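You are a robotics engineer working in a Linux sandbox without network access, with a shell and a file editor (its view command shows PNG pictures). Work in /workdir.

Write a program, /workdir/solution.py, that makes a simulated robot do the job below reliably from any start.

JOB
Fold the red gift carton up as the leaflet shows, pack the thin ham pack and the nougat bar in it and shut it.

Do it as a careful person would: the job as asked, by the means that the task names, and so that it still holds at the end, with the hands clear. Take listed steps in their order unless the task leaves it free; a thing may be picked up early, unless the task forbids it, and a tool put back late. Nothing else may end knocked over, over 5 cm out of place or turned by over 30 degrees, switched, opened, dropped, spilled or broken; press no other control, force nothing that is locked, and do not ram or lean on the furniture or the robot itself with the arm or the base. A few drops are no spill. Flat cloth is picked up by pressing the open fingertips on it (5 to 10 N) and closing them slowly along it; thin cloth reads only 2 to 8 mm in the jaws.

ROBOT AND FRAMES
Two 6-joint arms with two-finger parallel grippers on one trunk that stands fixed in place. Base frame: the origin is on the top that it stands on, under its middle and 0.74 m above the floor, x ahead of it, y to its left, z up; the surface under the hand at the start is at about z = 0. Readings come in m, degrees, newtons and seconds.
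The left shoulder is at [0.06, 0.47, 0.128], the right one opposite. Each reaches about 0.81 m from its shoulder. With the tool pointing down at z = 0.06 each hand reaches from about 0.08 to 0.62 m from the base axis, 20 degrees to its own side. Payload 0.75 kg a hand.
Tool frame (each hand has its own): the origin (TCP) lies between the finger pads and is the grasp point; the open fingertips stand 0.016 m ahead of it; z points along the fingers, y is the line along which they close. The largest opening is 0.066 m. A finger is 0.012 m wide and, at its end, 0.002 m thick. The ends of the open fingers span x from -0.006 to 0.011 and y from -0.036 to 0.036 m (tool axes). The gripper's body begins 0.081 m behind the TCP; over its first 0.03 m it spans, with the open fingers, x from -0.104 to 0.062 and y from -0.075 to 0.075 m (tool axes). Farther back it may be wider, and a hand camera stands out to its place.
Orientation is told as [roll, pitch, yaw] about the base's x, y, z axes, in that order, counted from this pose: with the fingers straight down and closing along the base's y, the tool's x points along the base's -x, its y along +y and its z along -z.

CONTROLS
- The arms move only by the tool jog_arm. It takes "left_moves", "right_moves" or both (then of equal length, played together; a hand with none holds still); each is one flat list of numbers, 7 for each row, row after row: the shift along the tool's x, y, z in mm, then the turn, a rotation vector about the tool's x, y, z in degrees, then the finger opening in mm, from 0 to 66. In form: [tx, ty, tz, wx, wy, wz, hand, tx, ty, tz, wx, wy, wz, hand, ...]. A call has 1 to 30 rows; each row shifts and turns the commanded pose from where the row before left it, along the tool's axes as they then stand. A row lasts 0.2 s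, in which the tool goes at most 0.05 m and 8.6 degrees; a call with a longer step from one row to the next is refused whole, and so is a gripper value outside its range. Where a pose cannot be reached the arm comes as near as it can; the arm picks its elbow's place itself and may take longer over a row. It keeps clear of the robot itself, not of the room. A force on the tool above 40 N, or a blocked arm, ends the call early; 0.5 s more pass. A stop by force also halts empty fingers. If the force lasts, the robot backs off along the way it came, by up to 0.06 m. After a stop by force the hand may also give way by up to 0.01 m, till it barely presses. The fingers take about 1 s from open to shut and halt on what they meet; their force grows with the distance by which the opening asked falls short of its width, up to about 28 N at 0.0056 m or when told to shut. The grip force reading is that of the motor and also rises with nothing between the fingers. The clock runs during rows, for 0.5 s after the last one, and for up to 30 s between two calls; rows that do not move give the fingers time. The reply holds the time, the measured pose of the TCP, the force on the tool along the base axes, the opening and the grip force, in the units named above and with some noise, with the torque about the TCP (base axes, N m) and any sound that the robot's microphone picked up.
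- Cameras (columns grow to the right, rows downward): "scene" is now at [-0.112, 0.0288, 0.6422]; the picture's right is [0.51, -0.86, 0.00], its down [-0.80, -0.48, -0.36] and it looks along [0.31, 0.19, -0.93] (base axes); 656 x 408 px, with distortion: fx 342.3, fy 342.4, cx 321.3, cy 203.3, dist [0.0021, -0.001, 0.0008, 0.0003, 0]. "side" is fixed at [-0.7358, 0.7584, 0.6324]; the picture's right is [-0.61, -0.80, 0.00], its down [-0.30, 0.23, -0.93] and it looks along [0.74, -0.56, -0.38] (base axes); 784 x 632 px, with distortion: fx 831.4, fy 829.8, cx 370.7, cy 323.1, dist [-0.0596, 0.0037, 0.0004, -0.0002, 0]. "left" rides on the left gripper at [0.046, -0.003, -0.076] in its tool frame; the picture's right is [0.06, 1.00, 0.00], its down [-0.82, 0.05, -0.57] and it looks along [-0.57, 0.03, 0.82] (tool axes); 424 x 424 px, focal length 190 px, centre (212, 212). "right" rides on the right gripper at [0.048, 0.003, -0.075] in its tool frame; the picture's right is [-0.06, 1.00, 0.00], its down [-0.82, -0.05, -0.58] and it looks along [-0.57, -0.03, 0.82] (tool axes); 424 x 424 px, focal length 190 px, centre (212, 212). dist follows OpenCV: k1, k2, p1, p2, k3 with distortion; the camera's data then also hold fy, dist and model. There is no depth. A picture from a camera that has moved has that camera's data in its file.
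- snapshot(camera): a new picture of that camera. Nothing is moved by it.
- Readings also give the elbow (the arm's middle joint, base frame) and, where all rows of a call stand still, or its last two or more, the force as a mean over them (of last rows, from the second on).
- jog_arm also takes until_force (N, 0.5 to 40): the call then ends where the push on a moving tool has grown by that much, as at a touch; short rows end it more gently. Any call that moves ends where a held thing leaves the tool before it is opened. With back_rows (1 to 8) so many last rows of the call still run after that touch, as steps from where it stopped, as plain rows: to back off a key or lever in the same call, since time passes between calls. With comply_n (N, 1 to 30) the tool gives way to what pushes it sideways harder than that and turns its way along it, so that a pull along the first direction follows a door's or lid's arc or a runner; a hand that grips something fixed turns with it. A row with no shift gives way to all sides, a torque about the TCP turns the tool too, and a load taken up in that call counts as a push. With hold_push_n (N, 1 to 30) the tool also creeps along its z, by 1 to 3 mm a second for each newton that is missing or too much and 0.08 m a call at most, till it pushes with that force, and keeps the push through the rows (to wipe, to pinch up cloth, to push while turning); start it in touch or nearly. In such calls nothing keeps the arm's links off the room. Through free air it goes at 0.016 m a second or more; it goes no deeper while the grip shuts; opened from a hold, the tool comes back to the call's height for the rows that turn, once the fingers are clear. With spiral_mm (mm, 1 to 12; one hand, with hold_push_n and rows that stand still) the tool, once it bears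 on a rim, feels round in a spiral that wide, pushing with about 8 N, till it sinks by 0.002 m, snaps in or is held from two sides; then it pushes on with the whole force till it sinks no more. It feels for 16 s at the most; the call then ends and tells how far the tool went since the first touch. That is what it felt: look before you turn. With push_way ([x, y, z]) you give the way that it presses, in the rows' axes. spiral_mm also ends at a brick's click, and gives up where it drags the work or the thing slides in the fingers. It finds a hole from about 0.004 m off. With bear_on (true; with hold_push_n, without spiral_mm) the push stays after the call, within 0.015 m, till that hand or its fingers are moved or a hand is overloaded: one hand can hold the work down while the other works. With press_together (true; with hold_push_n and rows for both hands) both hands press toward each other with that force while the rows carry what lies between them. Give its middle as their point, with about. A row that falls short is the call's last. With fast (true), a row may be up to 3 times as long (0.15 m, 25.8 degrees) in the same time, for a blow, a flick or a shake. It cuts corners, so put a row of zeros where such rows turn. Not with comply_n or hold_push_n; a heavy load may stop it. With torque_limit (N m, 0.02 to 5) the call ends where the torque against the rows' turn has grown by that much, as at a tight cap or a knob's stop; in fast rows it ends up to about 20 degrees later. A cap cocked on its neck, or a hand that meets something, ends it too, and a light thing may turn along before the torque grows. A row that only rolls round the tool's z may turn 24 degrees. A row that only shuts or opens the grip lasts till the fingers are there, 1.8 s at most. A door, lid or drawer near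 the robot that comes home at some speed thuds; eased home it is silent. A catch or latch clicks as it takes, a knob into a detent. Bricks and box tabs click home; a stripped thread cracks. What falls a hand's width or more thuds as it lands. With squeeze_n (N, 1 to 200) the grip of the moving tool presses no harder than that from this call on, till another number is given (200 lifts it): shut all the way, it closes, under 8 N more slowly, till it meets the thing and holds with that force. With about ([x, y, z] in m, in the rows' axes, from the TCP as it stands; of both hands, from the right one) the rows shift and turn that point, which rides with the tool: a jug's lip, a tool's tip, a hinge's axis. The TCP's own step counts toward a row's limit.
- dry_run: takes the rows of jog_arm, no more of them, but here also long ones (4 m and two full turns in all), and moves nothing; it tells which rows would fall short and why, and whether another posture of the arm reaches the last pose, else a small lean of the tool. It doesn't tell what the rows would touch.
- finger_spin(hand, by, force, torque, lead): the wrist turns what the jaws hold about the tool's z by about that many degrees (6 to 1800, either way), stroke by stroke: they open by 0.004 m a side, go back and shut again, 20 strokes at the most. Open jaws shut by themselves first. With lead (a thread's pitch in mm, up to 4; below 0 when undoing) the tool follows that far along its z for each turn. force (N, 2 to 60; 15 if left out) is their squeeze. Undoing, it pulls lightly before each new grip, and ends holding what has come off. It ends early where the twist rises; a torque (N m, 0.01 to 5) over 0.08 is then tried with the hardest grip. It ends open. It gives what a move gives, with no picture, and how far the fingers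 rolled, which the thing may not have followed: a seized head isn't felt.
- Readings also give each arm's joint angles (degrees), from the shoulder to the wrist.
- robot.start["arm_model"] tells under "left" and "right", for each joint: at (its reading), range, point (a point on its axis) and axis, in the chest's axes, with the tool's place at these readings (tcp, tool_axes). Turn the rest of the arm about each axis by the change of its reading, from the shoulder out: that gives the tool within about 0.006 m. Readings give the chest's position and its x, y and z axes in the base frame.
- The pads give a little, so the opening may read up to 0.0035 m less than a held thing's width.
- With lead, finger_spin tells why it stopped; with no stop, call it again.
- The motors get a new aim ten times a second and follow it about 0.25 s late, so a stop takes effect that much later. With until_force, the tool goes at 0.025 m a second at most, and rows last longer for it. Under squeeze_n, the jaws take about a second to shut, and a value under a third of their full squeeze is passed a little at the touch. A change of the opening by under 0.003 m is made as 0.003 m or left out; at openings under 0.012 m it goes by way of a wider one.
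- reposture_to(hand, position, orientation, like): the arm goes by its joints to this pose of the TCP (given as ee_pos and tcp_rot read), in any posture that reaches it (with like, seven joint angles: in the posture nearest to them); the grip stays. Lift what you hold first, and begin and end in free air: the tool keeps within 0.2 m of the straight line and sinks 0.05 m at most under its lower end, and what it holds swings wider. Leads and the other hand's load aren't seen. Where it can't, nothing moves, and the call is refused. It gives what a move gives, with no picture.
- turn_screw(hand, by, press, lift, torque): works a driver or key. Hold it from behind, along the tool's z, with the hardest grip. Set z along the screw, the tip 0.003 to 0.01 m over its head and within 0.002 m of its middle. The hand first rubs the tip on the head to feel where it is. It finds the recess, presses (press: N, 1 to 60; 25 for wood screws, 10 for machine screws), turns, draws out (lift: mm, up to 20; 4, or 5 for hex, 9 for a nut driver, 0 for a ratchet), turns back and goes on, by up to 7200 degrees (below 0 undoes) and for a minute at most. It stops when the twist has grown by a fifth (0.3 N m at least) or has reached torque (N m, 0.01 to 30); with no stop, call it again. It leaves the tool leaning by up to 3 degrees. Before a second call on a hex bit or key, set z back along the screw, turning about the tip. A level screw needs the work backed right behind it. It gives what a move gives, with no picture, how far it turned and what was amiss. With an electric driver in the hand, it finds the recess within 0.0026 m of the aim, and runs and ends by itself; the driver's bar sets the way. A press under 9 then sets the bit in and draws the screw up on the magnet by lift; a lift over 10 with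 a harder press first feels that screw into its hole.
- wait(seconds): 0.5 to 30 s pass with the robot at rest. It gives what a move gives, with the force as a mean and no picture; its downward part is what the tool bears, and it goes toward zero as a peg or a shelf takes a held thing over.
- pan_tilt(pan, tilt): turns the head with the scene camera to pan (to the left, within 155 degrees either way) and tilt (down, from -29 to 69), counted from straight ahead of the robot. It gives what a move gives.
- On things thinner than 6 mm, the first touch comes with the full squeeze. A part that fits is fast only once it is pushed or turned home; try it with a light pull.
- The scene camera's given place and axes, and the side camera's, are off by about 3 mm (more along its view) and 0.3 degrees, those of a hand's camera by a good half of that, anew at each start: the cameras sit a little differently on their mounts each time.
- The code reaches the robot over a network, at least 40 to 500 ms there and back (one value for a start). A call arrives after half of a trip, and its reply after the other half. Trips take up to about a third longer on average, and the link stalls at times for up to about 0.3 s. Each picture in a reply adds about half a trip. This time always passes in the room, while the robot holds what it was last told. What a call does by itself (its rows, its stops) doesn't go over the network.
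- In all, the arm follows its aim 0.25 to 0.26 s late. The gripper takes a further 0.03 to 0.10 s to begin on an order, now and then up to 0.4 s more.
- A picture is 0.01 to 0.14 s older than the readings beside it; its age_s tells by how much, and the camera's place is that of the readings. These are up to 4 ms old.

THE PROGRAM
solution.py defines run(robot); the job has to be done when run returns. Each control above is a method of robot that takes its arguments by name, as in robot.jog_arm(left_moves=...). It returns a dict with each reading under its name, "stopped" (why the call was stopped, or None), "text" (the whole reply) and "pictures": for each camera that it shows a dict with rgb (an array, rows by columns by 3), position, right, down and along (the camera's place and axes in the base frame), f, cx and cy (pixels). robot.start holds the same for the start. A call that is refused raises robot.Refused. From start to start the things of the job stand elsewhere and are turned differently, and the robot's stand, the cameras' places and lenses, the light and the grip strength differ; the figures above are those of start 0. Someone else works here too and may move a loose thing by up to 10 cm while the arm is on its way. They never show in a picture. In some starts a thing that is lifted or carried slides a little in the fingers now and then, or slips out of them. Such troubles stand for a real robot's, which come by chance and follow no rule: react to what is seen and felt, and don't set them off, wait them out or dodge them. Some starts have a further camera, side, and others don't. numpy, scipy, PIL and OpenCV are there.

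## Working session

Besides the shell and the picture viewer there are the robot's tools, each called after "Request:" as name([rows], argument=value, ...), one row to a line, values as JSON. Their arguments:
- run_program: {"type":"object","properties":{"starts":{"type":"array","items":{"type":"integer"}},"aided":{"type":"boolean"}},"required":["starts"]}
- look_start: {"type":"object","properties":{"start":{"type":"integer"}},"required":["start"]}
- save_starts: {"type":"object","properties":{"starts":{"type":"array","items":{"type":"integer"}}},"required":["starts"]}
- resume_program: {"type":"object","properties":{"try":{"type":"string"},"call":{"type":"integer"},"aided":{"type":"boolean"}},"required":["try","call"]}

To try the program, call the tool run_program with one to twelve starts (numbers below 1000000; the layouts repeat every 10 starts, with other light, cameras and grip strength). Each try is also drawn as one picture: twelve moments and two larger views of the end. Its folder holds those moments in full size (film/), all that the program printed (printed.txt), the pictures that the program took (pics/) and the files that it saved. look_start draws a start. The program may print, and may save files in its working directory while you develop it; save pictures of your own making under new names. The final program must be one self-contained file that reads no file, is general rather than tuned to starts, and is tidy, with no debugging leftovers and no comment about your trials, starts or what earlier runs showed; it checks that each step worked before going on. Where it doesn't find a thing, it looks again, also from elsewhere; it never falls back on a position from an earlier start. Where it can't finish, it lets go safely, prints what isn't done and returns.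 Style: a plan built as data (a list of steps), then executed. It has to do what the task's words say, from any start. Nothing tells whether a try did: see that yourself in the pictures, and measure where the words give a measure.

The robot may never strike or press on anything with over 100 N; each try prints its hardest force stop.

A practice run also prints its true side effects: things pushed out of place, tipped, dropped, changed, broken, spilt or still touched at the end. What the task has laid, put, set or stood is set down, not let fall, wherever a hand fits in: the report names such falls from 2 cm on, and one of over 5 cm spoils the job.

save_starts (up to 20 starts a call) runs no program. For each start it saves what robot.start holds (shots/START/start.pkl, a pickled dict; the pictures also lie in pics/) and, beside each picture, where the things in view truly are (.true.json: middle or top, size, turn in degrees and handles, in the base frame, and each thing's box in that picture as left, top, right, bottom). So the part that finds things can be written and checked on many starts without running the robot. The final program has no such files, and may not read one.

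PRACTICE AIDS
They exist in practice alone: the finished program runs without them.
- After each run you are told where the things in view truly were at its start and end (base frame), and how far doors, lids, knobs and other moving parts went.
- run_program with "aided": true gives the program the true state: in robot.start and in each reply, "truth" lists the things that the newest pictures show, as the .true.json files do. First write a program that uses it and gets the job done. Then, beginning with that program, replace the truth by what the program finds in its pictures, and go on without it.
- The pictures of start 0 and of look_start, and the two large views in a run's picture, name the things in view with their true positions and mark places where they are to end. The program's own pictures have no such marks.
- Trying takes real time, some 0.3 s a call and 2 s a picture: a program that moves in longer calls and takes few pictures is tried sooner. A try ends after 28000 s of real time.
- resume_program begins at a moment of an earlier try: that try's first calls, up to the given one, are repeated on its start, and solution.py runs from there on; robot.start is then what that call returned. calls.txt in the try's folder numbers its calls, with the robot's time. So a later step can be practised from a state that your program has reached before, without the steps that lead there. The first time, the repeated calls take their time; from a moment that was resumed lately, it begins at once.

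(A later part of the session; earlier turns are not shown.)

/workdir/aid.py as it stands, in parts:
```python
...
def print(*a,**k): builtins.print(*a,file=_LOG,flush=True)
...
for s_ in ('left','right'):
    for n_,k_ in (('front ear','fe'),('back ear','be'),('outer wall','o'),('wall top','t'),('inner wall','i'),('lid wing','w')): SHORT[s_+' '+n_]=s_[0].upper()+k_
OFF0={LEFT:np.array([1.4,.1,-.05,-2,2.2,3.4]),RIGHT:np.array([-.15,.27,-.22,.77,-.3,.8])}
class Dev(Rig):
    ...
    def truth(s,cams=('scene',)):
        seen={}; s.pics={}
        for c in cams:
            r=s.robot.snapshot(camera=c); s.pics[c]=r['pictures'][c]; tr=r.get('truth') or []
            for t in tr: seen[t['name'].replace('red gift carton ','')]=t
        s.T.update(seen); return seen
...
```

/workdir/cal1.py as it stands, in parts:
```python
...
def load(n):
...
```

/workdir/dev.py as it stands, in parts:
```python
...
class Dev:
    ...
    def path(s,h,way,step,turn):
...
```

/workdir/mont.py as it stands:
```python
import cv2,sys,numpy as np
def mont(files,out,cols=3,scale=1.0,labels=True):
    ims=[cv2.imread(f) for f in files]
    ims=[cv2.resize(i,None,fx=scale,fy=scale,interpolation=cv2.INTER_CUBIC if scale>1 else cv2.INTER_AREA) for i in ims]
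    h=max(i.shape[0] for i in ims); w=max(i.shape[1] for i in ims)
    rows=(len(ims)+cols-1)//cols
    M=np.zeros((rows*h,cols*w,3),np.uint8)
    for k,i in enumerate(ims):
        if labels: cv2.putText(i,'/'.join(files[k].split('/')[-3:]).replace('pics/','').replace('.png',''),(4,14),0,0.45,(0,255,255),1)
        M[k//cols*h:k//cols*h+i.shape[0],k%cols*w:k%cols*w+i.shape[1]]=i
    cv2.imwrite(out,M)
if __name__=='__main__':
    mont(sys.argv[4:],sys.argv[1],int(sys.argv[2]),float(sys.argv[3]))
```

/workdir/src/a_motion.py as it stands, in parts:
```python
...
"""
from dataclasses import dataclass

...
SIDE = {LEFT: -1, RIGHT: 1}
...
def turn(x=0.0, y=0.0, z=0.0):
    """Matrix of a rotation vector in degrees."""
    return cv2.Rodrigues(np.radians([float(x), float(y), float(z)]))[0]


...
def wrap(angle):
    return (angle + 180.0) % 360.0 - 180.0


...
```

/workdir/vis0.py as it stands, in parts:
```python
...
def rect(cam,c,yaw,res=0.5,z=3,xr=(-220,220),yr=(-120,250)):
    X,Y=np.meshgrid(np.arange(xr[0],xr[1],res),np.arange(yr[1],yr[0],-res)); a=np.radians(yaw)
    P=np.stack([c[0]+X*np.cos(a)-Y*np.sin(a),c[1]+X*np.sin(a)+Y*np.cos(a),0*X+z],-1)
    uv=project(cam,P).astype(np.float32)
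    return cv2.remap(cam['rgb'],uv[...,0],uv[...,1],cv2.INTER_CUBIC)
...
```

```bash
cd /workdir && cat crop.py && for r in 032 037 039 040 041; do echo $r; ls runs/${r}_start0/pics/*scene.png | wc -l; done; ls runs/039_start0/pics | head -8; cat runs/039_start0/pics/$(ls runs/039_start0/pics | grep scene.json | head -1); cat runs/039_start0/log.txt | cut -c1-150
```

```text
import cv2,sys,numpy as np,glob,json
"python crop.py run cam cols scale [first last]  -> v/m.png : crops round the carton"
run=sys.argv[1]; cam=sys.argv[2]; cols=int(sys.argv[3]); sc=float(sys.argv[4])
fs=sorted(glob.glob(f'runs/{run}*/pics/*_{cam}.png'),key=lambda f:int(f.split('/')[-1].split('_')[0]))
sel=sys.argv[5:]
if len(sel)==2 and int(sel[1])>int(sel[0]): fs=fs[int(sel[0]):int(sel[1])]
elif sel: fs=[fs[int(i)] for i in sel]
ims=[]
for f in fs:
    im=cv2.imread(f); j=json.load(open(f[:-4]+'.json'))
    if cam in('scene','side'):
        p=np.array([.315,0,.05])-j['position']; z=p@j['along']; u=j['cx']+j['f']*(p@j['right'])/z; v=j['cy']+j['f']*(p@j['down'])/z; w=int(j['f']*.2/z); h=int(w*.68)
        im=cv2.getRectSubPix(im,(2*w,2*h),(u,v))
    im=cv2.resize(im,None,fx=sc,fy=sc,interpolation=cv2.INTER_CUBIC); cv2.putText(im,f.split('/')[-1],(4,14),0,.45,(0,255,255),1); ims.append(im)
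h=max(i.shape[0] for i in ims); w=max(i.shape[1] for i in ims); M=np.zeros(((len(ims)+cols-1)//cols*h,cols*w,3),np.uint8)
for k,i in enumerate(ims): M[k//cols*h:k//cols*h+i.shape[0],k%cols*w:k%cols*w+i.shape[1]]=i
cv2.imwrite('v/m.png',M); print(M.shape,len(fs))
032
21
037
20
039
34
040
26
041
11
183_scene.json
183_scene.png
184_side.json
184_side.png
192_scene.json
192_scene.png
193_side.json
193_side.png
{"position": [-0.0913, 0.0001, 0.654], "right": [0.0009, -1.0, 0.0], "down": [-0.8471, -0.0008, -0.5315], "along": [0.5315, 0.0005, -0.8471], "f": 342.3, "cx": 321.3, "cy": 203.3, "fy": 342.4, "dist": [0.0021, -0.001, 0.0008, 0.0003, 0], "model": "radial", "age_s": 0.044}      !! 254.6 heard: click
clicked [254.6] Rfe=89 Ro=89 Rt=84 Ri=95 Rw=1 moved[1.2 0.8 0. ] |r e[-1.   1.6 -0. ] F[-0.1  3.4 18.6] w0.0
half Lbe [279.1] F=88 B=89 Lbe=78 Rt=85 Ri=94 moved[ 0.3 -4.1 -3. ] |l e[ 0.9  0.8 -1.7] F[ 4.1 -1.1  0.7] w47.9
pinch Lbe [282.6] lid=6 Lbe=157 moved[ 0.3 -4.1 -3. ] |l e[-0.8 -1.9 -3.3] F[-1.1  1.4 -2.6] w13.7
free [288.3] Lbe=88 moved[ 0.3 -4.1 -3. ]
half Lfe [296.8] Lfe=79 moved[ 0.5 -3.1 -3. ] |l e[ 1.7  0.6 -1.2] F[ 3.7 -1.4  1. ] w46.7
pinch Lfe [300.7] Lfe=154 moved[ 0.5 -3.1 -3. ] |l e[ 1.4 -1.5 -2. ] F[ 2.9 -2.1  1.2] w14.1
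free [306.4] Lfe=88 moved[ 0.5 -3.1 -3. ]
pushed [319.5] moved[ 0.5 -3.1 -3. ] |l e[-1.4 -0.1  0.4] F[15.3 -2.2 12.5] w42.6
lifted [323.2] Lo=7 Lt=28 Li=17 moved[ 0.5 -3.1 -3. ] |l e[-0.  -0.1 -1.7] F[ 5.6 -0.5  0.8] w41.0
released [327.8] Lo=0 Lt=12 Li=5 moved[ 0.5 -3.1 -3. ]
under [346.3] Rt=95 Ri=85 moved[ 1.4 -3.3 -3. ] |l e[ 1.7  0.6 -1.6] F[ 2.8 -1.6  0.3] w50.5
45 [349.5] Lo=29 Lt=24 Li=12 Ro=90 moved[ 1.4 -3.3 -3. ] |l e[ 2.5  0.8 -2.9] F[-1.9  2.3 -1.6] w39.9
90 [352.7] Lfe=90 Lbe=90 Lo=90 Li=11 moved[ 1.4 -3.3 -3. ] |l e[ 1.7  2.4 -3.1] F[ 5.2 -0.8 -0.2] w31.5
flat [356.4] Lfe=89 Lbe=89 Lo=87 Lt=80 Li=13 Rfe=90 moved[ 1.4 -3.3 -3. ] |l e[-0.9  0.8  2.3] F[-3.9  0.5  0.8] w0.0
open [360.6] Lbe=88 Lo=80 Lt=78 Li=12 moved[ 1.4 -3.3 -3. ] |l e[-1.   0.2  0.4] F[-4.1  0.2  1.2] w61.9
astride [363.5] Lfe=90 Lbe=90 Lo=90 Lt=84 moved[ 1.4 -3.3 -3. ] |l e[-1.7  1.6 -0.1] F[3.8 0.1 2.1] w48.6
down [367.2] Lt=99 Li=54 Rt=95 moved[ 1.4 -3.3 -3. ] |l e[-0.4  6.2  6.4] F[10.4 -0.   6.9] w29.6
pinched [371.0] Lt=72 Li=108 moved[ 1.4 -3.3 -3. ] |l e[-1.3  7.4  6.7] F[3.1 1.9 3.8] w8.7
dict_keys(['stopped', 'text', 'time_s', 'left_ee_pos', 'left_tcp_rot', 'left_wrist_force', 'left_wrist_torque', 'left_gripper_width', 'left_gripper_fo
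pressed [373.5] moved[ 1.4 -3.3 -3. ] |l e[-1.3  7.1  6.6] F[1.5 1.7 8. ] w8.7
free [377.5] lid=8 Lo=90 Lt=77 Li=102 moved[ 1.4 -3.3 -3. ]
      !! 388.4 heard: click
clicked [388.4] Lt=95 Li=84 moved[ 1.4 -3.3 -3. ] |l e[-0.8 -2.8 -0.1] F[ 2.2 -0.6 21.1] w0.0
ends done [394.5] Ro=90 Rt=94 moved[-0.5 -3.  -3. ]
half Lw [413.6] F=89 B=91 lid=12 Lw=61 moved[-0.7 -3.9 -3. ] |l e[ 3.3  7.3 -2.2] F[5.8 0.4 0.4] w47.5
pinch Lw [417.8] B=90 lid=4 tuck=0 Lw=159 moved[-0.7 -3.9 -3. ] |l e[-0.4 -3.3 -1.9] F[-1.2  1.3 -1.2] w14.4
free [425.6] lid=5 Lw=90 moved[-0.7 -3.9 -3. ]
half Rw [455.8] B=91 lid=11 Ri=86 Rw=26 moved[-0.2 -7.1 -2. ] |r e[ 9.7  9.1 -1.3] F[ 1.9  6.4 -1.5] w47.9
pinch Rw [459.4] Rw=20 moved[-0.2 -7.1 -2. ] |r e[ 2.6  4.5 -1.3] F[-0.4  7.  -1.1] w13.3
free [467.2] F=88 lid=8 Lt=94 Li=85 Lw=88 Rw=11 moved[ 0.4 -9.2 -4. ]
lid 0 [471.7] B=88 lid=-10 tuck=-2 moved[ 0.4 -9.2 -4. ] |r e[ 0.4 -2.1 -2.3] F[ 3.2 -5.7 -1.2] w0.0
lid -20 [474.2] B=86 lid=-23 tuck=-4 moved[ 0.4 -9.2 -4. ] |r e[-1.5 -4.1 -2.2] F[ 2.7 -7.  -0.4] w0.0
lid -40 [476.5] lid=-40 Lt=93 Li=86 Ri=87 moved[ 0.4 -9.2 -4. ] |r e[-2.  -3.3 -2.1] F[ 1.5 -7.2  0.1] w0.0
lid -58 [478.9] lid=-57 moved[ 0.4 -9.2 -4. ] |r e[-2.5 -4.5 -0.8] F[ 2.1 -6.3  1.7] w0.0
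free [486.6] B=89 lid=-31 Rt=93 moved[ 0.6 -8.2 -4. ]
done [490.9] F=89 tuck=-2 moved[-0.6 -9.  -4. ]
```

```bash
cd /workdir && python crop.py 039 scene 5 1.6 0 2 6 7 9 11 14 18 21 22 23 25 28 32 33
```

```text
(606, 1505, 3) 15
```

View /workdir/v/m.png

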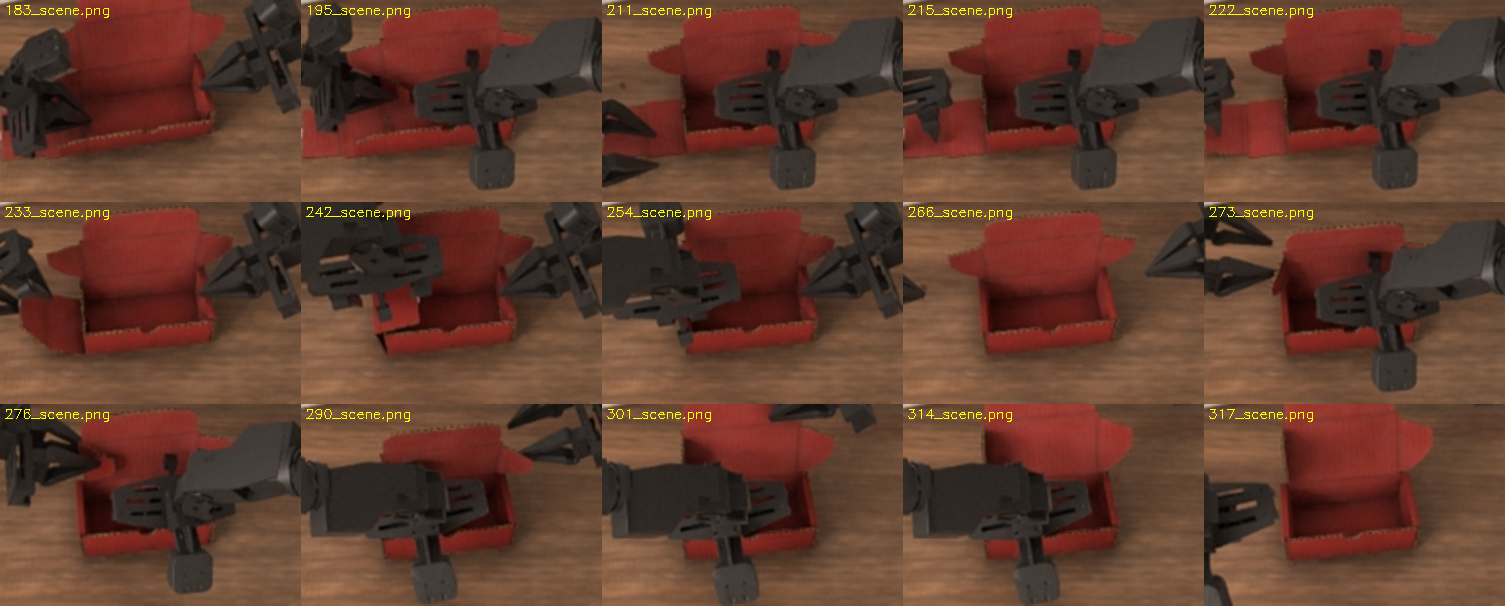

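View /workdir/runs/039_start0/pics/192_scene.png

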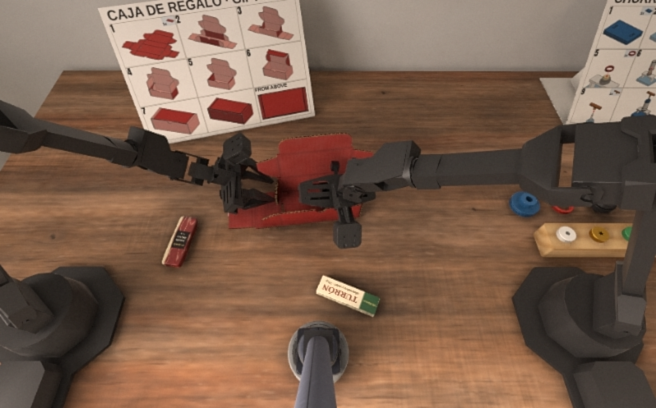

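```bash
cd /workdir && cat > /tmp/col.py <<'E'
import pickle,json,numpy as np,cv2,sys
sys.path.insert(0,'/workdir')
from vis0 import project
np.set_printoptions(precision=2,suppress=True,linewidth=200)
def stats(px):
    m=np.median(px,0); return f"{m.astype(int)!s:14}{(m[0]-m[1])/(m[0]+m[1]+10):5.2f}{(m[1]-m[2])/(m[1]+m[2]+10):5.2f}"
for n in range(20):
    s=pickle.load(open(f'shots/{n}/start.pkl','rb'))
    o=[]
    for c in ('scene','left'):
        p=s['pictures'][c]; f=cv2.GaussianBlur(p['rgb'].astype(np.float32),(0,0),1); r=(f[...,0]-f[...,1])/(f[...,0]+f[...,1]+10)
        red=f[r>.3]; tab=f[(r<.27)&(r>.07)&(f.sum(2)>150)]
        g=f[380:,60:360].reshape(-1,3) if c=='left' else f[(r<.06)&(f.sum(2)<250)]
        o.append(stats(red) + ' |'+stats(tab)+' |'+stats(g[g.sum(1)<200]))
    print(n,' || '.join(o), s['pictures']['scene']['rgb'].shape[:2], round(s['pictures']['scene']['f']), s['pictures']['scene'].get('dist',[0])[0], s['pictures']['left']['rgb'].shape[0],round(s['pictures']['left']['f']),'dist' in s['pictures']['left'])
E
python /tmp/col.py; python mont.py v/m.png 4 0.55 $(for i in 1 2 3 4 5 6 7 8 9 11 14 17; do echo shots/$i/pics/000_scene.png; done)
```

```text
0 [165  63  53]  0.42 0.08 |[143  99  69]  0.18 0.16 |[53 48 43]     0.05 0.04 || [121  48  42]  0.40 0.06 |[102  80  61]  0.12 0.12 |[42 42 40]     0.01 0.02 (408, 656) 342 0.0021 424 190 False
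1 [155  65  59]  0.39 0.04 |[127  98  74]  0.12 0.13 |[47 47 46]     0.00 0.01 || [141  57  50]  0.40 0.06 |[118  92  71]  0.12 0.13 |[35 33 29]     0.02 0.06 (408, 656) 325 0.0021 424 190 False
2 [207  90  75]  0.38 0.08 |[165 127  89]  0.13 0.17 |[58 56 50]     0.01 0.05 || [155  62  50]  0.41 0.10 |[114  84  58]  0.14 0.17 |[49 44 36]     0.06 0.08 (408, 656) 298 0.0021 424 190 False
3 [147  63  61]  0.38 0.01 |[124  99  82]  0.11 0.09 |[44 43 44]     0.01-0.01 || [139  57  55]  0.40 0.01 |[107  83  70]  0.12 0.08 |[39 38 40]     0.00-0.01 (408, 656) 292 0.0021 424 190 False
4 [154  61  53]  0.41 0.07 |[120  89  64]  0.14 0.15 |[43 39 35]     0.04 0.05 || [123  48  41]  0.41 0.07 |[101  77  58]  0.13 0.13 |[35 32 30]     0.03 0.04 (408, 656) 271 0.0021 424 190 False
5 [151  57  46]  0.43 0.09 |[135  93  63]  0.17 0.18 |[53 48 45]     0.04 0.03 || [132  50  42]  0.42 0.08 |[110  81  59]  0.15 0.15 |[34 31 26]     0.05 0.06 (408, 656) 264 0.0021 424 190 False
6 [201  92  91]  0.36 0.00 |[161 132 109]  0.10 0.09 |[52 54 57]    -0.02-0.02 || [153  64  61]  0.39 0.02 |[126  99  83]  0.11 0.09 |[43 41 42]     0.02-0.01 (408, 656) 341 0.0021 424 190 False
7 [180  77  73]  0.38 0.02 |[147 112  88]  0.13 0.12 |[49 49 50]     0.00-0.02 || [160  69  65]  0.38 0.03 |[130 103  82]  0.11 0.11 |[36 36 36]    -0.00 0.01 (408, 656) 273 0.0021 424 190 False
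8 [157  65  57]  0.40 0.06 |[130  98  71]  0.13 0.15 |[48 46 44]     0.01 0.02 || [123  47  40]  0.42 0.07 |[97 71 53]     0.14 0.14 |[26 23 20]     0.06 0.05 (408, 656) 346 0.0021 424 190 False
9 [136  58  51]  0.38 0.06 |[110  88  65]  0.11 0.14 |[38 39 36]    -0.01 0.03 || [126  53  46]  0.39 0.06 |[107  86  65]  0.10 0.13 |[30 29 27]     0.00 0.04 (408, 656) 263 0.0021 424 190 False
10 [173  71  61]  0.40 0.07 |[129  98  74]  0.13 0.13 |[55 53 49]     0.02 0.03 || [140  56  49]  0.41 0.06 |[111  86  67]  0.12 0.12 |[99 47 42]     0.33 0.05 (408, 656) 326 0.0021 424 190 False
11 [135  53  45]  0.41 0.07 |[105  78  57]  0.14 0.14 |[45 43 40]     0.02 0.03 || [139  58  52]  0.39 0.05 |[106  85  67]  0.11 0.11 |[43 43 41]     0.00 0.02 (408, 656) 317 0.0021 424 190 False
12 [134  54  47]  0.40 0.06 |[109  81  59]  0.14 0.14 |[43 42 41]     0.01 0.01 || [130  53  47]  0.40 0.05 |[98 76 57]     0.12 0.13 |[28 27 25]     0.02 0.02 (408, 656) 310 0.0021 424 190 False
13 [145  58  53]  0.40 0.04 |[119  88  67]  0.14 0.13 |[62 56 53]     0.04 0.03 || [132  51  47]  0.42 0.04 |[107  79  62]  0.14 0.11 |[27 24 23]     0.05 0.02 (408, 656) 344 0.0021 424 190 False
14 [175  70  58]  0.41 0.08 |[138 100  71]  0.15 0.16 |[58 54 50]     0.03 0.04 || [128  50  42]  0.41 0.08 |[93 70 51]     0.13 0.15 |[27 24 20]     0.05 0.06 (408, 656) 342 0.0021 424 190 False
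15 [135  53  46]  0.41 0.07 |[121  91  68]  0.14 0.13 |[50 48 45]     0.02 0.02 || [123  47  40]  0.42 0.07 |[100  74  55]  0.14 0.14 |[67 63 57]     0.03 0.04 (408, 656) 308 0.0021 424 190 False
16 [167  68  59]  0.40 0.06 |[139 104  78]  0.14 0.13 |[52 50 47]     0.02 0.02 || [138  57  50]  0.40 0.05 |[108  84  64]  0.12 0.13 |[35 34 32]     0.01 0.03 (408, 656) 309 0.0021 424 190 False
17 [119  47  39]  0.41 0.08 |[107  80  58]  0.13 0.15 |[45 43 39]     0.02 0.04 || [112  42  34]  0.43 0.09 |[99 72 52]     0.15 0.15 |[39 33 29]     0.07 0.06 (408, 656) 294 0.0021 424 190 False
18 [159  64  54]  0.41 0.07 |[122  91  67]  0.14 0.14 |[48 45 41]     0.03 0.04 || [181  72  60]  0.41 0.08 |[129  97  72]  0.14 0.14 |[69 64 58]     0.04 0.05 (408, 656) 286 0.0021 424 190 False
19 [139  56  46]  0.40 0.08 |[109  83  59]  0.13 0.16 |[36 35 31]     0.01 0.05 || [139  56  47]  0.40 0.08 |[108  84  61]  0.12 0.15 |[34 33 29]     0.02 0.05 (408, 656) 274 0.0021 424 190 False
```

View /workdir/v/m.png

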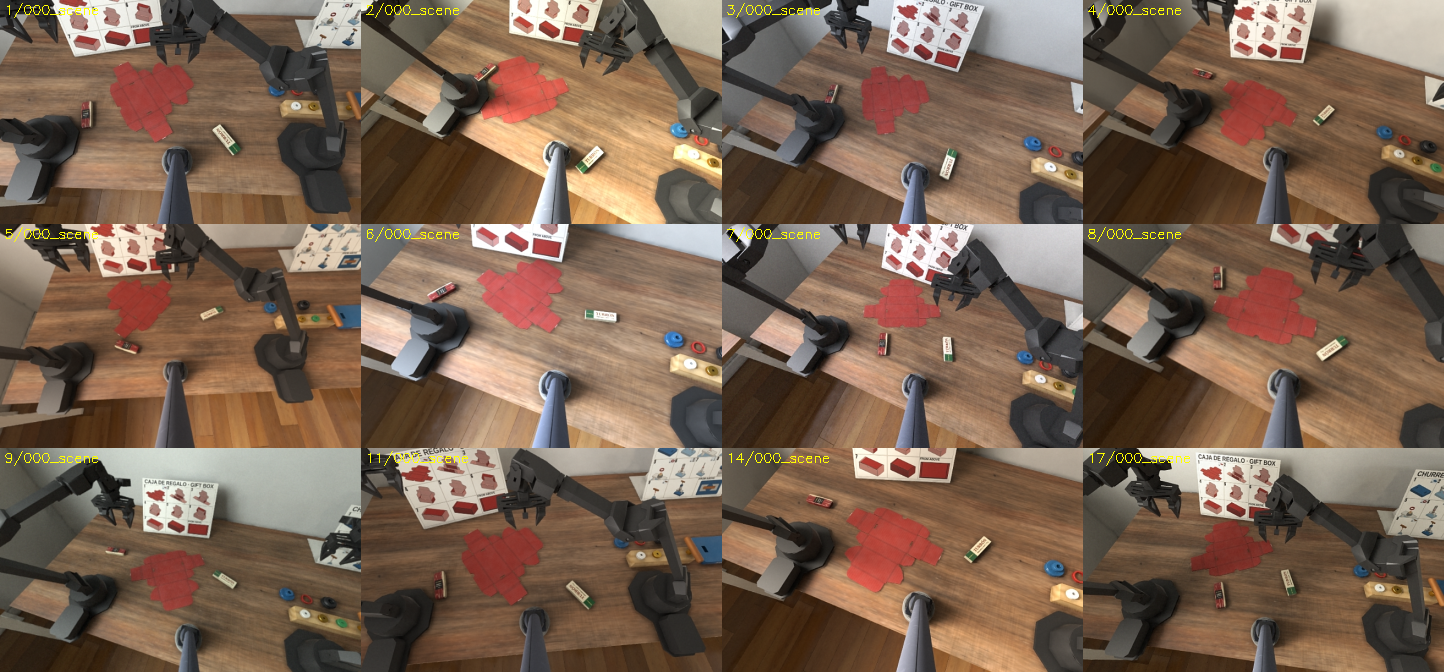

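```bash
cd /workdir && cat > /tmp/g.py <<'E'
import pickle,json,numpy as np,cv2,sys,glob
sys.path.insert(0,'/workdir')
from vis0 import *
rows=[]
def truth(n):
    T={}
    for c in ('scene','left','right','side'):
        try:
            for t in json.load(open(f'shots/{n}/pics/000_{c}.true.json'))['things']: T[t['name']]=t
        except: pass
    return T
for name in ('thin ham pack','nougat bar'):
    ims=[]
    for n in (0,1,2,4,5,6,9,17):
        s=pickle.load(open(f'shots/{n}/start.pkl','rb')); t=truth(n)[name]
        ims.append(rect(s['pictures']['scene'],np.array(t['centre'])*1000,t['yaw'],res=.9,z=17,xr=(-80,80),yr=(-42,42)))
    rows.append(np.hstack(ims))
top=np.vstack(rows)
fs=sorted(glob.glob('runs/040_start0/pics/*_left.png')+glob.glob('runs/040_start0/pics/*_right.png')); print(fs)
b=np.hstack([cv2.resize(cv2.imread(f),(356,356)) for f in fs[:4]])
M=np.zeros((top.shape[0]+356,max(top.shape[1],b.shape[1]),3),np.uint8); M[:top.shape[0],:top.shape[1]]=top[...,::-1]; M[top.shape[0]:,:b.shape[1]]=b
cv2.imwrite('v/m.png',M)
E
python /tmp/g.py
```

```text
['runs/040_start0/pics/332_left.png', 'runs/040_start0/pics/338_left.png', 'runs/040_start0/pics/347_right.png', 'runs/040_start0/pics/352_right.png']
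```

View /workdir/v/m.png

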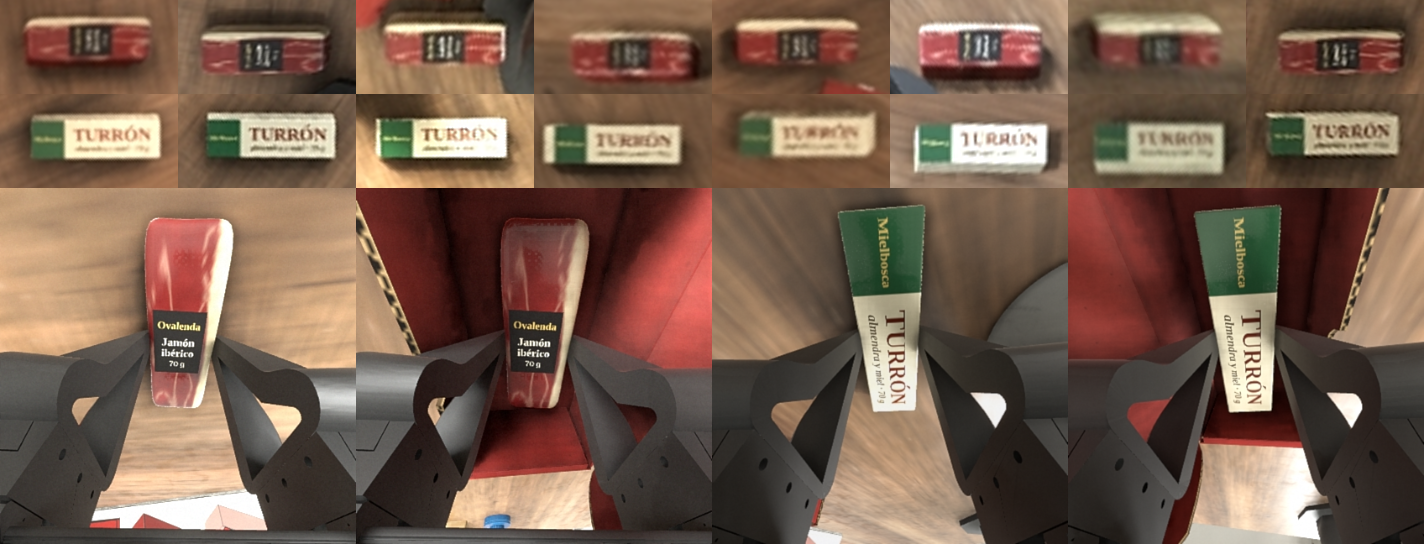

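```bash
cd /workdir && cat > src/b_vision.py <<'E'


# ---------------------------------------------------------------- pictures

TABLE_REDNESS, CARD_REDNESS, GREY_REDNESS = 0.13, 0.27, 0.065


class Picture:
    """A picture, balanced on the table's colour, with the place of its camera."""

    def __init__(self, data):
        self.position = 1000 * np.array(data["position"])
        self.axes = Rotation.from_matrix(np.column_stack([data[k] for k in ("right", "down", "along")])).as_matrix()
        self.focal = np.array([data["f"], data.get("fy", data["f"])])
        self.centre = np.array([data["cx"], data["cy"]])
        self.distortion = data.get("dist", np.zeros(5))
        self.rgb = cv2.GaussianBlur(data["rgb"].astype(np.float32), (0, 0), 0.7)
        red, green = self.rgb[..., 0], self.rgb[..., 1]
        redness = (red - green) / (red + green + 10)
        wood = (redness > 0.07) & (redness < 0.22) & (green > 50) & (red < 240)
        ratio = np.median(red[wood] / green[wood]) if wood.mean() > 0.02 else 1.32
        burnt = red > 245
        red *= 1.32 / ratio
        self.excess = red - 1.32 * green
        redness = (red - green) / (red + green + 10)
        self.card = (redness > CARD_REDNESS).astype(np.float32)
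        bare = (redness > GREY_REDNESS) | (green > 140)
        self.clear = (bare & (redness <= CARD_REDNESS) & ~(burnt & (redness > 0.18))).astype(np.float32)

    def moved(self, shift, twist, pivot):
        """The same picture with its camera turned about a point and shifted."""
        picture, rotation = copy(self), turn(*twist)
        picture.position = pivot + rotation @ (self.position - pivot) + shift
        picture.axes = rotation @ self.axes
        return picture

    def project(self, points):
        seen = (points - self.position) @ self.axes
        x, y = np.moveaxis(np.clip(seen[..., :2] / np.maximum(seen[..., 2:], 5), -8, 8), -1, 0)
        k1, k2, p1, p2, k3 = self.distortion
        r = np.minimum(x * x + y * y, 3)
        gain = 1 + r * (k1 + r * (k2 + r * k3))
        return self.centre + self.focal * np.stack([x * gain + 2 * p1 * x * y + p2 * (r + 2 * x * x),
                                                    y * gain + 2 * p2 * x * y + p1 * (r + 2 * y * y)], -1)

    def from_above(self, layer, middle, yaw, half, step):
        """A layer of the picture as it lies on a level plane round `middle`."""
        grid = np.meshgrid(np.arange(-half[0], half[0] + 0.01, step), np.arange(-half[1], half[1] + 0.01, step), [0.0])
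        pixels = self.project(np.stack(grid, -1)[:, :, 0] @ turn(z=yaw).T + middle)
        return sample(layer, pixels)


def sample(layer, pixels):
    return cv2.remap(layer, pixels.astype(np.float32), None, cv2.INTER_LINEAR)


def search(picture, layer, template, step, middle, reach, yaws, method):
    """Score and place (x, y, yaw) of the best match of a template seen from above."""
    reach = step * np.ceil(reach / step)
    half = reach + step * (np.array(template.shape[1::-1]) - 1) / 2
    best = (-np.inf, None)
    for yaw in yaws:
        scores = cv2.matchTemplate(picture.from_above(layer, middle, yaw, half, step), template, method)
        _, score, _, peak = cv2.minMaxLoc(scores)
        if score > best[0]:
            spot = middle[:2] + turn(z=yaw)[:2, :2] @ (step * np.array(peak) - reach)
            best = score, np.array([*spot, wrap(yaw)])
    return best


# ---------------------------------------------------------------- the carton

CARD = 3.0
MIDDLE = np.array([0.0, 45.0, 0.0])     # of the flat blank


def lay_out_panels():
    """Each panel's parent, a point and the axis of its hinge, and its outline on the flat blank."""
    def whole(half):
        return half + [(-x, y) for x, y in reversed(half)]

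    panels = {
        "floor": (None, (0, 43.5), (-1, 0), whole([(85.6, -43.5), (85.6, 43.5)])),
        "front": ("floor", (0, -43.5), (-1, 0),
                  whole([(3, -86), (8.5, -90), (11, -96.4), (82.3, -96.4), (82.3, -43.5)])),
        "back": ("floor", (0, 43.5), (1, 0), whole([(82.3, 43.5), (82.3, 96.5)])),
        "lid": ("back", (0, 96.5), (1, 0), whole([(74.3, 96.5), (74.3, 180.3)])),
        "tuck": ("lid", (0, 180.3), (1, 0),
                 whole([(69.8, 180.3), (69.8, 206), (68.2, 213), (64.5, 219.5), (57, 225.5), (45, 228)])),
    }
    ear = [(82.3, 47), (118, 47), (122.2, 52), (122.2, 78.5), (97, 93.8), (82.3, 95)]
    wing = [(74.3, 99), (82.8, 101), (90.8, 104.5), (98.5, 110.5), (108.5, 120.8), (118.5, 135.5),
            (118.3, 158.8), (74.3, 174.5)]
    for hand, side in SIDE.items():
        for name, parent, outline in (
                ("front ear", "front", [(x, -y) for x, y in ear]), ("back ear", "back", ear), ("wing", "lid", wing),
                ("outer wall", "floor", [(85.6, -45), (138.7, -45), (138.7, 45), (85.6, 45)]),
                ("wall top", f"{hand} outer wall", [(138.7, -41), (145.5, -41), (145.5, 41), (138.7, 41)]),
                ("inner wall", f"{hand} wall top", [(145.5, -41), (196.8, -37.8), (196.8, 37.8), (145.5, 41)])):
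            panels[f"{hand} {name}"] = (parent, (side * outline[0][0], 0), (0, -side),
                                        [(side * x, y) for x, y in outline])
    return panels


PANELS = lay_out_panels()
PLACE = ("x", "y", "yaw")
CAMERA = ("shift x", "shift y", "shift z", "twist x", "twist y", "twist z")


def flat_blank(place):
    """A shape: the carton's place, the angle at each panel's hinge, and a correction of the camera."""
    return {**dict.fromkeys((*PANELS, *CAMERA), 0.0), **dict(zip(PLACE, place))}


def place_of(shape):
    return np.array([shape[key] for key in PLACE])


def rim(outline):
    """Points along an outline, each with a second one a millimetre farther out."""
    corners = np.array(outline, float)
    edges = np.roll(corners, -1, 0) - corners
    sense = np.sign(np.sum(corners[:, 0] * edges[:, 1] - corners[:, 1] * edges[:, 0]))
    points = []
    for corner, edge in zip(corners, edges):
        length = np.linalg.norm(edge)
        count, along = int(length / 5) + 1, edge / length
        for share in (np.arange(count) + 0.5) / count:
            points.append(corner + share * edge + [[0, 0], [sense * along[1], -sense * along[0]], along])
    return np.array(points)


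RIMS = {name: rim(panel[3]) for name, panel in PANELS.items()}


def faces(shape, picture, outlines):
    """Where the given points of each panel lie, on the face that looks toward the camera."""
    poses, found = {None: (turn(z=shape["yaw"]), np.array([shape["x"], shape["y"], 0.0]))}, []
    for name, (parent, point, axis, _) in PANELS.items():
        rotation, origin = poses[parent]
        hinge, pivot = turn(axis[0] * shape[name], axis[1] * shape[name]), np.array([*point, CARD / 2])
        rotation, origin = poses[name] = rotation @ hinge, origin + rotation @ (pivot - hinge @ pivot)
        upper = rotation[:, 2] @ (picture.position - origin) > CARD / 2
        found.append(outlines[name] @ rotation[:, :2].T + origin + rotation[:, 2] * CARD * upper)
    return found


def silhouette(shape, picture, scale=1):
    mask = np.zeros(np.multiply(picture.card.shape, scale), np.uint8)
    for face in faces(shape, picture, {name: np.array(panel[3]) for name, panel in PANELS.items()}):
        cv2.fillPoly(mask, [np.round(8 * scale * picture.project(face)).astype(np.int32)], 1, shift=3)
    return mask


def agreement(shape, picture):
    """Card less bare table within the shape's silhouette, in square millimetres."""
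    pixel = np.linalg.norm(picture.position - [shape["x"], shape["y"], 0]) / picture.focal[0]
    return pixel ** 2 * np.sum(silhouette(shape, picture) * (picture.card - picture.clear))


def corrected(picture, shape):
    change = np.array([shape[key] for key in CAMERA])
    return picture.moved(change[:3], change[3:], picture.position)


def find_edges(shape, picture, reach):
    """For the rim points on the silhouette: index, normal, and the nearest edge of red card.

    Also gives how many of them aren't hidden by a hand.
    """
    picture = corrected(picture, shape)
    points = np.concatenate(faces(shape, picture, RIMS))
    at, outward, along = np.moveaxis(picture.project(points), 1, 0)
    normal = (along - at) @ [[0, -1], [1, 0]]
    normal /= np.linalg.norm(normal, axis=1, keepdims=True) + 1e-9
    normal *= np.sign(np.sum(normal * (outward - at), 1, keepdims=True))
    scale = 4
    inside = sample(silhouette(shape, picture, scale).astype(np.float32),
                    scale * (at[:, None] + normal[:, None] * np.array([-3, -1.5, 0.6, 2, 4])[:, None]))
    chosen = np.flatnonzero((inside[:, :2].min(1) > 0.5) & (inside[:, 2:].max(1) < 0.5))
    if len(chosen) == 0:
        return chosen, normal[chosen], at[chosen], 0
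    at, normal = at[chosen], normal[chosen]
    steps = np.arange(-reach - 3, reach + 3.1, 0.5)
    line = at[:, None] + normal[:, None] * steps[:, None]
    excess, card, clear = (sample(layer, line) for layer in (picture.excess, picture.card, picture.clear))
    fall = excess[:, 4:-8] - excess[:, 8:-4]
    likely = fall * (card[:, 2:-10] > 0.5) * (clear[:, 10:-2] > 0.5) * (clear[:, 12:] > 0.5)
    peak = np.argmax((likely * np.exp(-(steps[6:-6] / reach / 1.5) ** 2))[:, 1:-1], 1) + 1
    rows = np.arange(len(peak))
    before, top, after = (fall[rows, peak + i] for i in (-1, 0, 1))
    good = (likely[rows, peak] > 8) & (top >= np.maximum(before, after))
    offset = steps[6 + peak] + 0.25 * (before - after) / np.minimum(before - 2 * top + after, -1e-6)
    middle = len(steps) // 2
    in_view = np.minimum(*(card + clear)[:, [middle - 4, middle + 5]].T) > 0.9
    return chosen[good], normal[good], (at + normal * offset[:, None])[good], np.sum(in_view | good)


def fit(shape, pictures, spreads, reaches=(7, 4, 2.5, 2)):
    """Fit the figures named in `spreads` to the carton's outline.

    Gives the new shape, the number of rim points that lie on an edge, and their share
    of those in view.
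    """
    def changed(steps):
        return {**shape, **{key: shape[key] + step * spreads[key] for key, step in zip(spreads, steps)}}

    def misses(steps):
        trial, found = changed(steps), []
        for picture, (chosen, normal, edge, _) in zip(pictures, edges):
            picture = corrected(picture, trial)
            points = np.concatenate(faces(trial, picture, RIMS))[chosen, 0]
            found.append(np.sum((picture.project(points) - edge) * normal, 1))
        return np.concatenate(found)

    steps = np.zeros(len(spreads))
    for reach in reaches:
        edges = [find_edges(changed(steps), picture, reach) for picture in pictures]
        for _ in range(3):
            miss = misses(steps)
            slopes = np.array([(misses(steps + 0.01 * unit) - miss) / 0.01 for unit in np.eye(len(steps))])
            weighted = slopes / (1 + (4 * miss / reach) ** 2)
            steps -= np.linalg.solve(weighted @ slopes.T + np.eye(len(steps)), weighted @ miss + steps)
    on_edge = np.sum(np.abs(misses(steps)) < 1)
    return changed(steps), on_edge, on_edge / max(1, sum(edge[3] for edge in edges))


def find_carton(shape, picture, reach, turning, step=5.0):
    """The shape shifted by up to `reach` and turned by up to `turning` to where it fits best."""
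    middle, best = np.array([shape["x"], shape["y"], CARD]), (-np.inf, None)
    for yaw in shape["yaw"] + np.arange(-turning, turning + 1, 5):
        mask = silhouette({**shape, "yaw": yaw}, picture).astype(np.float32)
        template = picture.from_above(mask, middle, 0, (280, 280), step)
        score, spot = search(picture, picture.card - picture.clear, template, step, middle, reach, [0], cv2.TM_CCORR)
        if score > best[0]:
            best = score, {**shape, "x": spot[0], "y": spot[1], "yaw": wrap(yaw)}
    return best[1]


# ---------------------------------------------------------------- the goods

@dataclass(frozen=True)
class Goods:
    """A thing to pack: its size, and its top as coloured patches (x from, x to, y from, y to)."""
    name: str
    size: tuple
    patches: tuple

    def template(self, step, margin):
        half = step * np.round((np.array(self.size[:2]) / 2 + margin) / step)
        x, y = np.meshgrid(np.arange(-half[0], half[0] + 0.01, step / 4), np.arange(-half[1], half[1] + 0.01, step / 4))
        image = np.full((*x.shape, 3), (100, 76, 56), np.float32)
        for (x0, x1, y0, y1), colour in self.patches:
            image[(x > x0) & (x < x1) & (y > y0) & (y < y1)] = colour
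        return cv2.GaussianBlur(image, (0, 0), 3)[::4, ::4].copy()

    def find(self, picture, middle, reach, yaws, step, margin=8):
        """Score and place of the best likeness round `middle`, a point at the height of its top."""
        return search(picture, picture.rgb, self.template(step, margin), step, np.array(middle, float), reach, yaws,
                      cv2.TM_CCOEFF_NORMED)


HAM = Goods("ham pack", (110, 38, 17), (((-55, 55, -18, 18), (135, 55, 55)), ((-53, 53, -18, -12), (195, 175, 150)),
                                        ((-18, 18, -12, 14), (55, 50, 45))))
NOUGAT = Goods("nougat bar", (115, 34, 16), (((-57, 57, -17, 17), (205, 195, 170)),
                                             ((-57, -27, -17, 17), (55, 100, 55)), ((-18, 51, -9, 11), (175, 145, 125))))
E
sed -i 's/^from dataclasses import dataclass/from copy import copy\nfrom dataclasses import dataclass/' src/a_motion.py
cat > lib.py <<'E'
import pickle,json,sys,time,glob,os
for f_ in sorted(glob.glob('/workdir/src/[ab]_*.py')): exec(compile(open(f_).read(),f_,'exec'))
np.set_printoptions(precision=1,suppress=True,linewidth=200)
def shot(n):
    T={}
    for c in ('scene','left','right','side'):
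        try:
            for t in json.load(open(f'/workdir/shots/{n}/pics/000_{c}.true.json'))['things']: T[t['name']]=t
        except FileNotFoundError: pass
    return pickle.load(open(f'/workdir/shots/{n}/start.pkl','rb')),T
def tplace(t): return np.array([t['centre'][0]*1000,t['centre'][1]*1000,t['yaw']])
def diff(a,b): d=a-b; d[2]=wrap(d[2]); return d
def overlay(shape,pic,zoom=3,half=None):
    p=corrected(pic,shape); im=cv2.resize(np.clip(pic.rgb[...,::-1],0,255).astype(np.uint8),None,fx=zoom,fy=zoom,interpolation=cv2.INTER_CUBIC)
    ch,nm,ed,_=find_edges(shape,pic,2); P=p.project(np.concatenate(faces(shape,p,RIMS))[:,0])
    for f in faces(shape,p,{n:np.array(v[3]) for n,v in PANELS.items()}): cv2.polylines(im,[((p.project(f)+.5)*zoom*8-4).astype(np.int32)],True,(255,200,0),1,cv2.LINE_AA,3)
    for e in ed: cv2.circle(im,tuple(((e+.5)*zoom).astype(int)),1,(0,255,0),-1)
    if half: c=(p.project(np.array([shape['x'],shape['y'],50.]))+.5)*zoom; im=cv2.getRectSubPix(im,(2*half[0],2*half[1]),tuple(c))
    return im
def tile(ims,cols,f='/workdir/v/m.png'):
    h=max(i.shape[0] for i in ims); w=max(i.shape[1] for i in ims); M=np.zeros(((len(ims)+cols-1)//cols*h,cols*w,3),np.uint8)
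    for k,i in enumerate(ims): M[k//cols*h:k//cols*h+i.shape[0],k%cols*w:k%cols*w+i.shape[1]]=i
    cv2.imwrite(f,M)
E
cat > /tmp/t1.py <<'E'
exec(open('/workdir/lib.py').read())
D=[]
for n in range(20):
    s,T=shot(n); p=Picture(s['pictures']['scene']); t0=time.time()
    sh=find_carton(flat_blank((250,120,0)),p,260,180); t1=time.time()
    sh2,k,share=fit(sh,[p],dict(x=10,y=10,yaw=5)); t2=time.time()
    tp=tplace(T['red gift carton']); o=f"{n} {diff(place_of(sh),tp)} {diff(place_of(sh2),tp)} {k} {share:.2f} t{t1-t0:.1f} {t2-t1:.2f}"; D.append(diff(place_of(sh2),tp))
    for g,nm in ((HAM,'thin ham pack'),(NOUGAT,'nougat bar')):
        t0=time.time(); sc,pl=g.find(p,(220,130,g.size[2]),480,range(0,360,10),4); o+=f" | {sc:.2f} {diff(pl,tplace(T[nm]))} {time.time()-t0:.1f}"
    print(o)
print(np.mean(D,0),np.std(D,0))
E
python /tmp/t1.py
```

```text
0 [-1.  9.  0.] [1.4 5.6 0.2] 212 0.70 t1.5 0.14 | 0.75 [  3.2   7.4 179. ] 0.9 | 0.92 [-0.2  6.   3. ] 0.7
1 [5. 6. 2.] [3.6 5.  0.1] 219 0.71 t1.1 0.12 | 0.58 [  5.1   7.7 177. ] 1.2 | 0.86 [2.4 5.9 3. ] 1.2
2 [ 0.  1. -2.] [-0.1 -0.9 -0.5] 204 0.71 t1.0 0.10 | 0.60 [   1.3   -1.2 -176. ] 1.1 | 0.83 [2. 2. 4.] 1.0
3 [ 0.  5. -1.] [0.1 2.8 0.2] 244 0.81 t1.0 0.11 | 0.72 [   1.9    5.  -178. ] 1.1 | 0.87 [ -30.    5. -176.] 1.2
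4 [-6. -6. -2.] [-4.8 -3.5 -0.1] 200 0.67 t1.0 0.05 | 0.69 [ -5.  -3. 177.] 0.9 | 0.87 [  21.   -12.2 -176. ] 1.1
5 [-2. -6.  2.] [-5.2 -2.4 -0.4] 215 0.73 t1.2 0.11 | 0.77 [  -4.3   -1.9 -178. ] 1.1 | 0.91 [-7.7  2.  -3. ] 1.1
6 [ 2. -1. -1.] [-0.2 -1.5 -0.3] 201 0.67 t1.0 0.08 | 0.61 [   1.     4.3 -177. ] 1.1 | 0.88 [  2.4 -33.  178. ] 0.7
7 [ 2. -2.  2.] [0.4 1.3 0.4] 232 0.79 t0.7 0.05 | 0.63 [ -1.1   0.7 179. ] 0.7 | 0.86 [-0.7  3.6  1. ] 0.7
8 [3. 2. 0.] [4.1 0.7 0.4] 224 0.75 t0.7 0.05 | 0.55 [  4.7   1.5 178. ] 0.7 | 0.89 [ 1.1  0.9 -1. ] 0.7
9 [-1. -1. -1.] [-1.9  0.2 -0.2] 241 0.80 t0.7 0.05 | 0.70 [ -4.   4. 175.] 0.8 | 0.81 [ -17.6  -24.  -176. ] 1.1
10 [ 4. -1.  0.] [ 3.7 -2.7 -0. ] 215 0.74 t1.2 0.07 | 0.73 [  5.8  -1.1 179. ] 1.2 | 0.90 [2.1 0.8 3. ] 1.2
11 [0. 1. 2.] [1.1 0.1 0.5] 259 0.84 t0.7 0.05 | 0.69 [ -1.4  -1.5 177. ] 0.8 | 0.89 [2.  0.3 3. ] 1.0
12 [ 0.  6. -2.] [-0.1  4.5 -0.5] 235 0.81 t1.0 0.08 | 0.62 [   2.7    6.6 -176. ] 1.0 | 0.87 [-1.8  3.3  4. ] 0.8
13 [ 0. -5. -1.] [ 1.  -4.   0.3] 249 0.80 t0.9 0.08 | 0.65 [   0.9   -3.9 -178. ] 0.8 | 0.83 [ -26.   -3. -176.] 0.7
14 [ 4. -6. -2.] [ 4.9 -2.4  0. ] 181 0.60 t0.7 0.05 | 0.68 [  7.   1. 177.] 0.7 | 0.84 [ 34.5 -17.7 174. ] 0.8
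15 [ 8. -1.  2.] [ 7.  -1.2 -0.2] 206 0.70 t0.7 0.05 | 0.75 [   4.5   -0.8 -178. ] 0.7 | 0.90 [ 7.7 -5.2 -3. ] 0.7
16 [ 7. -1. -1.] [ 4.3 -0.4  0. ] 240 0.81 t0.7 0.05 | 0.65 [   4.5    2.3 -177. ] 0.7 | 0.90 [  9.5 -27.7 178. ] 0.7
17 [-3.  3.  2.] [-5.7  5.   0.8] 225 0.77 t0.7 0.05 | 0.72 [ -6.2   3.1 179. ] 0.8 | 0.89 [-2.1  7.3  1. ] 0.7
18 [-2.  2.  0.] [0.6 3.3 0.4] 240 0.80 t0.7 0.05 | 0.77 [  2.7   4.  178. ] 0.7 | 0.89 [-26.6  16.9 179. ] 0.7
19 [-1. -1. -1.] [-2.6  1.6  0.1] 215 0.72 t0.6 0.05 | 0.73 [  -3.6    6.4 -175. ] 0.7 | 0.84 [ -13.9  -25.3 -176. ] 0.7
[0.6 0.6 0.1] [3.4 2.9 0.3]
```

```bash
cd /workdir && python - <<'E'
import re
s=open('src/b_vision.py').read()
s=s.replace('''        self.card = (redness''','''        self.tones = tones(self.rgb)
        self.card = (redness''')
s=s.replace('''class Picture:''','''def tones(rgb):
    """Brightness and redness, weighted so that the two tell about as much."""
    red, green = rgb[..., 0], rgb[..., 1]
    return np.dstack([0.3 * green, 200 * (red - green) / (red + green + 10)])


class Picture:''')
s=s.replace("return cv2.GaussianBlur(image, (0, 0), 3)[::4, ::4].copy()","return tones(cv2.GaussianBlur(image, (0, 0), 3)[::4, ::4])")
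s=s.replace("search(picture, picture.rgb,","search(picture, picture.tones,")
s=s.replace("((-53, 53, -18, -12), (195","((-53, 53, 12, 18), (195").replace("((-18, 18, -12, 14)","((-18, 18, -14, 12)")
open('src/b_vision.py','w').write(s)
E
python /tmp/t1.py | cut -d'|' -f2,3
cat > /tmp/t2.py <<'E'
exec(open('/workdir/lib.py').read())
ims=[]
for n in (14,0,2):
    s,T=shot(n); p=Picture(s['pictures']['scene'])
    sh=flat_blank(tplace(T['red gift carton'])); sh,k,share=fit(sh,[p],dict(x=10,y=10,yaw=5)); ims.append(overlay(sh,p,3,(260,250)))
tile(ims,3)
E
python /tmp/t2.py
```

```text
 0.80 [-1.4  4.2 -1. ] 0.6 | 0.83 [-0.2  6.   3. ] 0.6
 0.83 [ 5.1  7.7 -3. ] 0.6 | 0.89 [-0.6  3.4  3. ] 0.6
 0.79 [ 1.3 -1.2  4. ] 0.6 | 0.83 [-1.8  3.3  4. ] 0.6
 0.89 [1.9 5.  2. ] 0.5 | 0.84 [ 0.2  2.7 -6. ] 0.5
 0.81 [-9. -7. -3.] 0.6 | 0.83 [-3.9  1.1  4. ] 0.5
 0.87 [-4.3 -1.9  2. ] 0.6 | 0.84 [-2.6 -0.4 -3. ] 0.5
 0.68 [ 133.6 -318.   103. ] 0.6 | 0.87 [-3.2 -1.5 -2. ] 0.6
 0.86 [-1.1  0.7 -1. ] 0.6 | 0.87 [ 0.6 -0.2  1. ] 0.6
 0.82 [ 2.7  5.  -2. ] 0.6 | 0.87 [ 4.6 -1.1 -1. ] 0.6
 0.77 [ 0.  0. -5.] 0.6 | 0.81 [-4.3  1.5 -6. ] 0.6
 0.73 [ 1.1 -4.4 -1. ] 0.6 | 0.88 [ 0.8 -2.9  3. ] 0.6
 0.84 [-1.4 -1.5 -3. ] 0.6 | 0.93 [2.  0.3 3. ] 0.5
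 0.84 [2.7 6.6 4. ] 0.6 | 0.89 [-0.4  7.1  4. ] 0.6
 0.88 [ 0.9 -3.9  2. ] 0.6 | 0.87 [ 3.4 -2.  -6. ] 0.6
 0.70 [-1. -3. -3.] 0.6 | 0.84 [ 7.4 -3.   4. ] 0.6
 0.85 [ 4.5 -0.8  2. ] 0.5 | 0.85 [ 7.7 -5.2 -3. ] 0.6
 0.70 [-1.6 -8.8 -7. ] 0.6 | 0.84 [ 4.7 -0.1 -2. ] 0.5
 0.90 [-6.2  3.1 -1. ] 0.6 | 0.90 [-2.1  7.3  1. ] 0.6
 0.82 [-0.7  2.  -2. ] 0.6 | 0.78 [-0.3  6.3 -1. ] 0.7
 0.79 [-2.9  2.5  5. ] 0.5 | 0.83 [-4.3  1.5 -6. ] 0.6
[0.6 0.6 0.1] [3.4 2.9 0.3]
```

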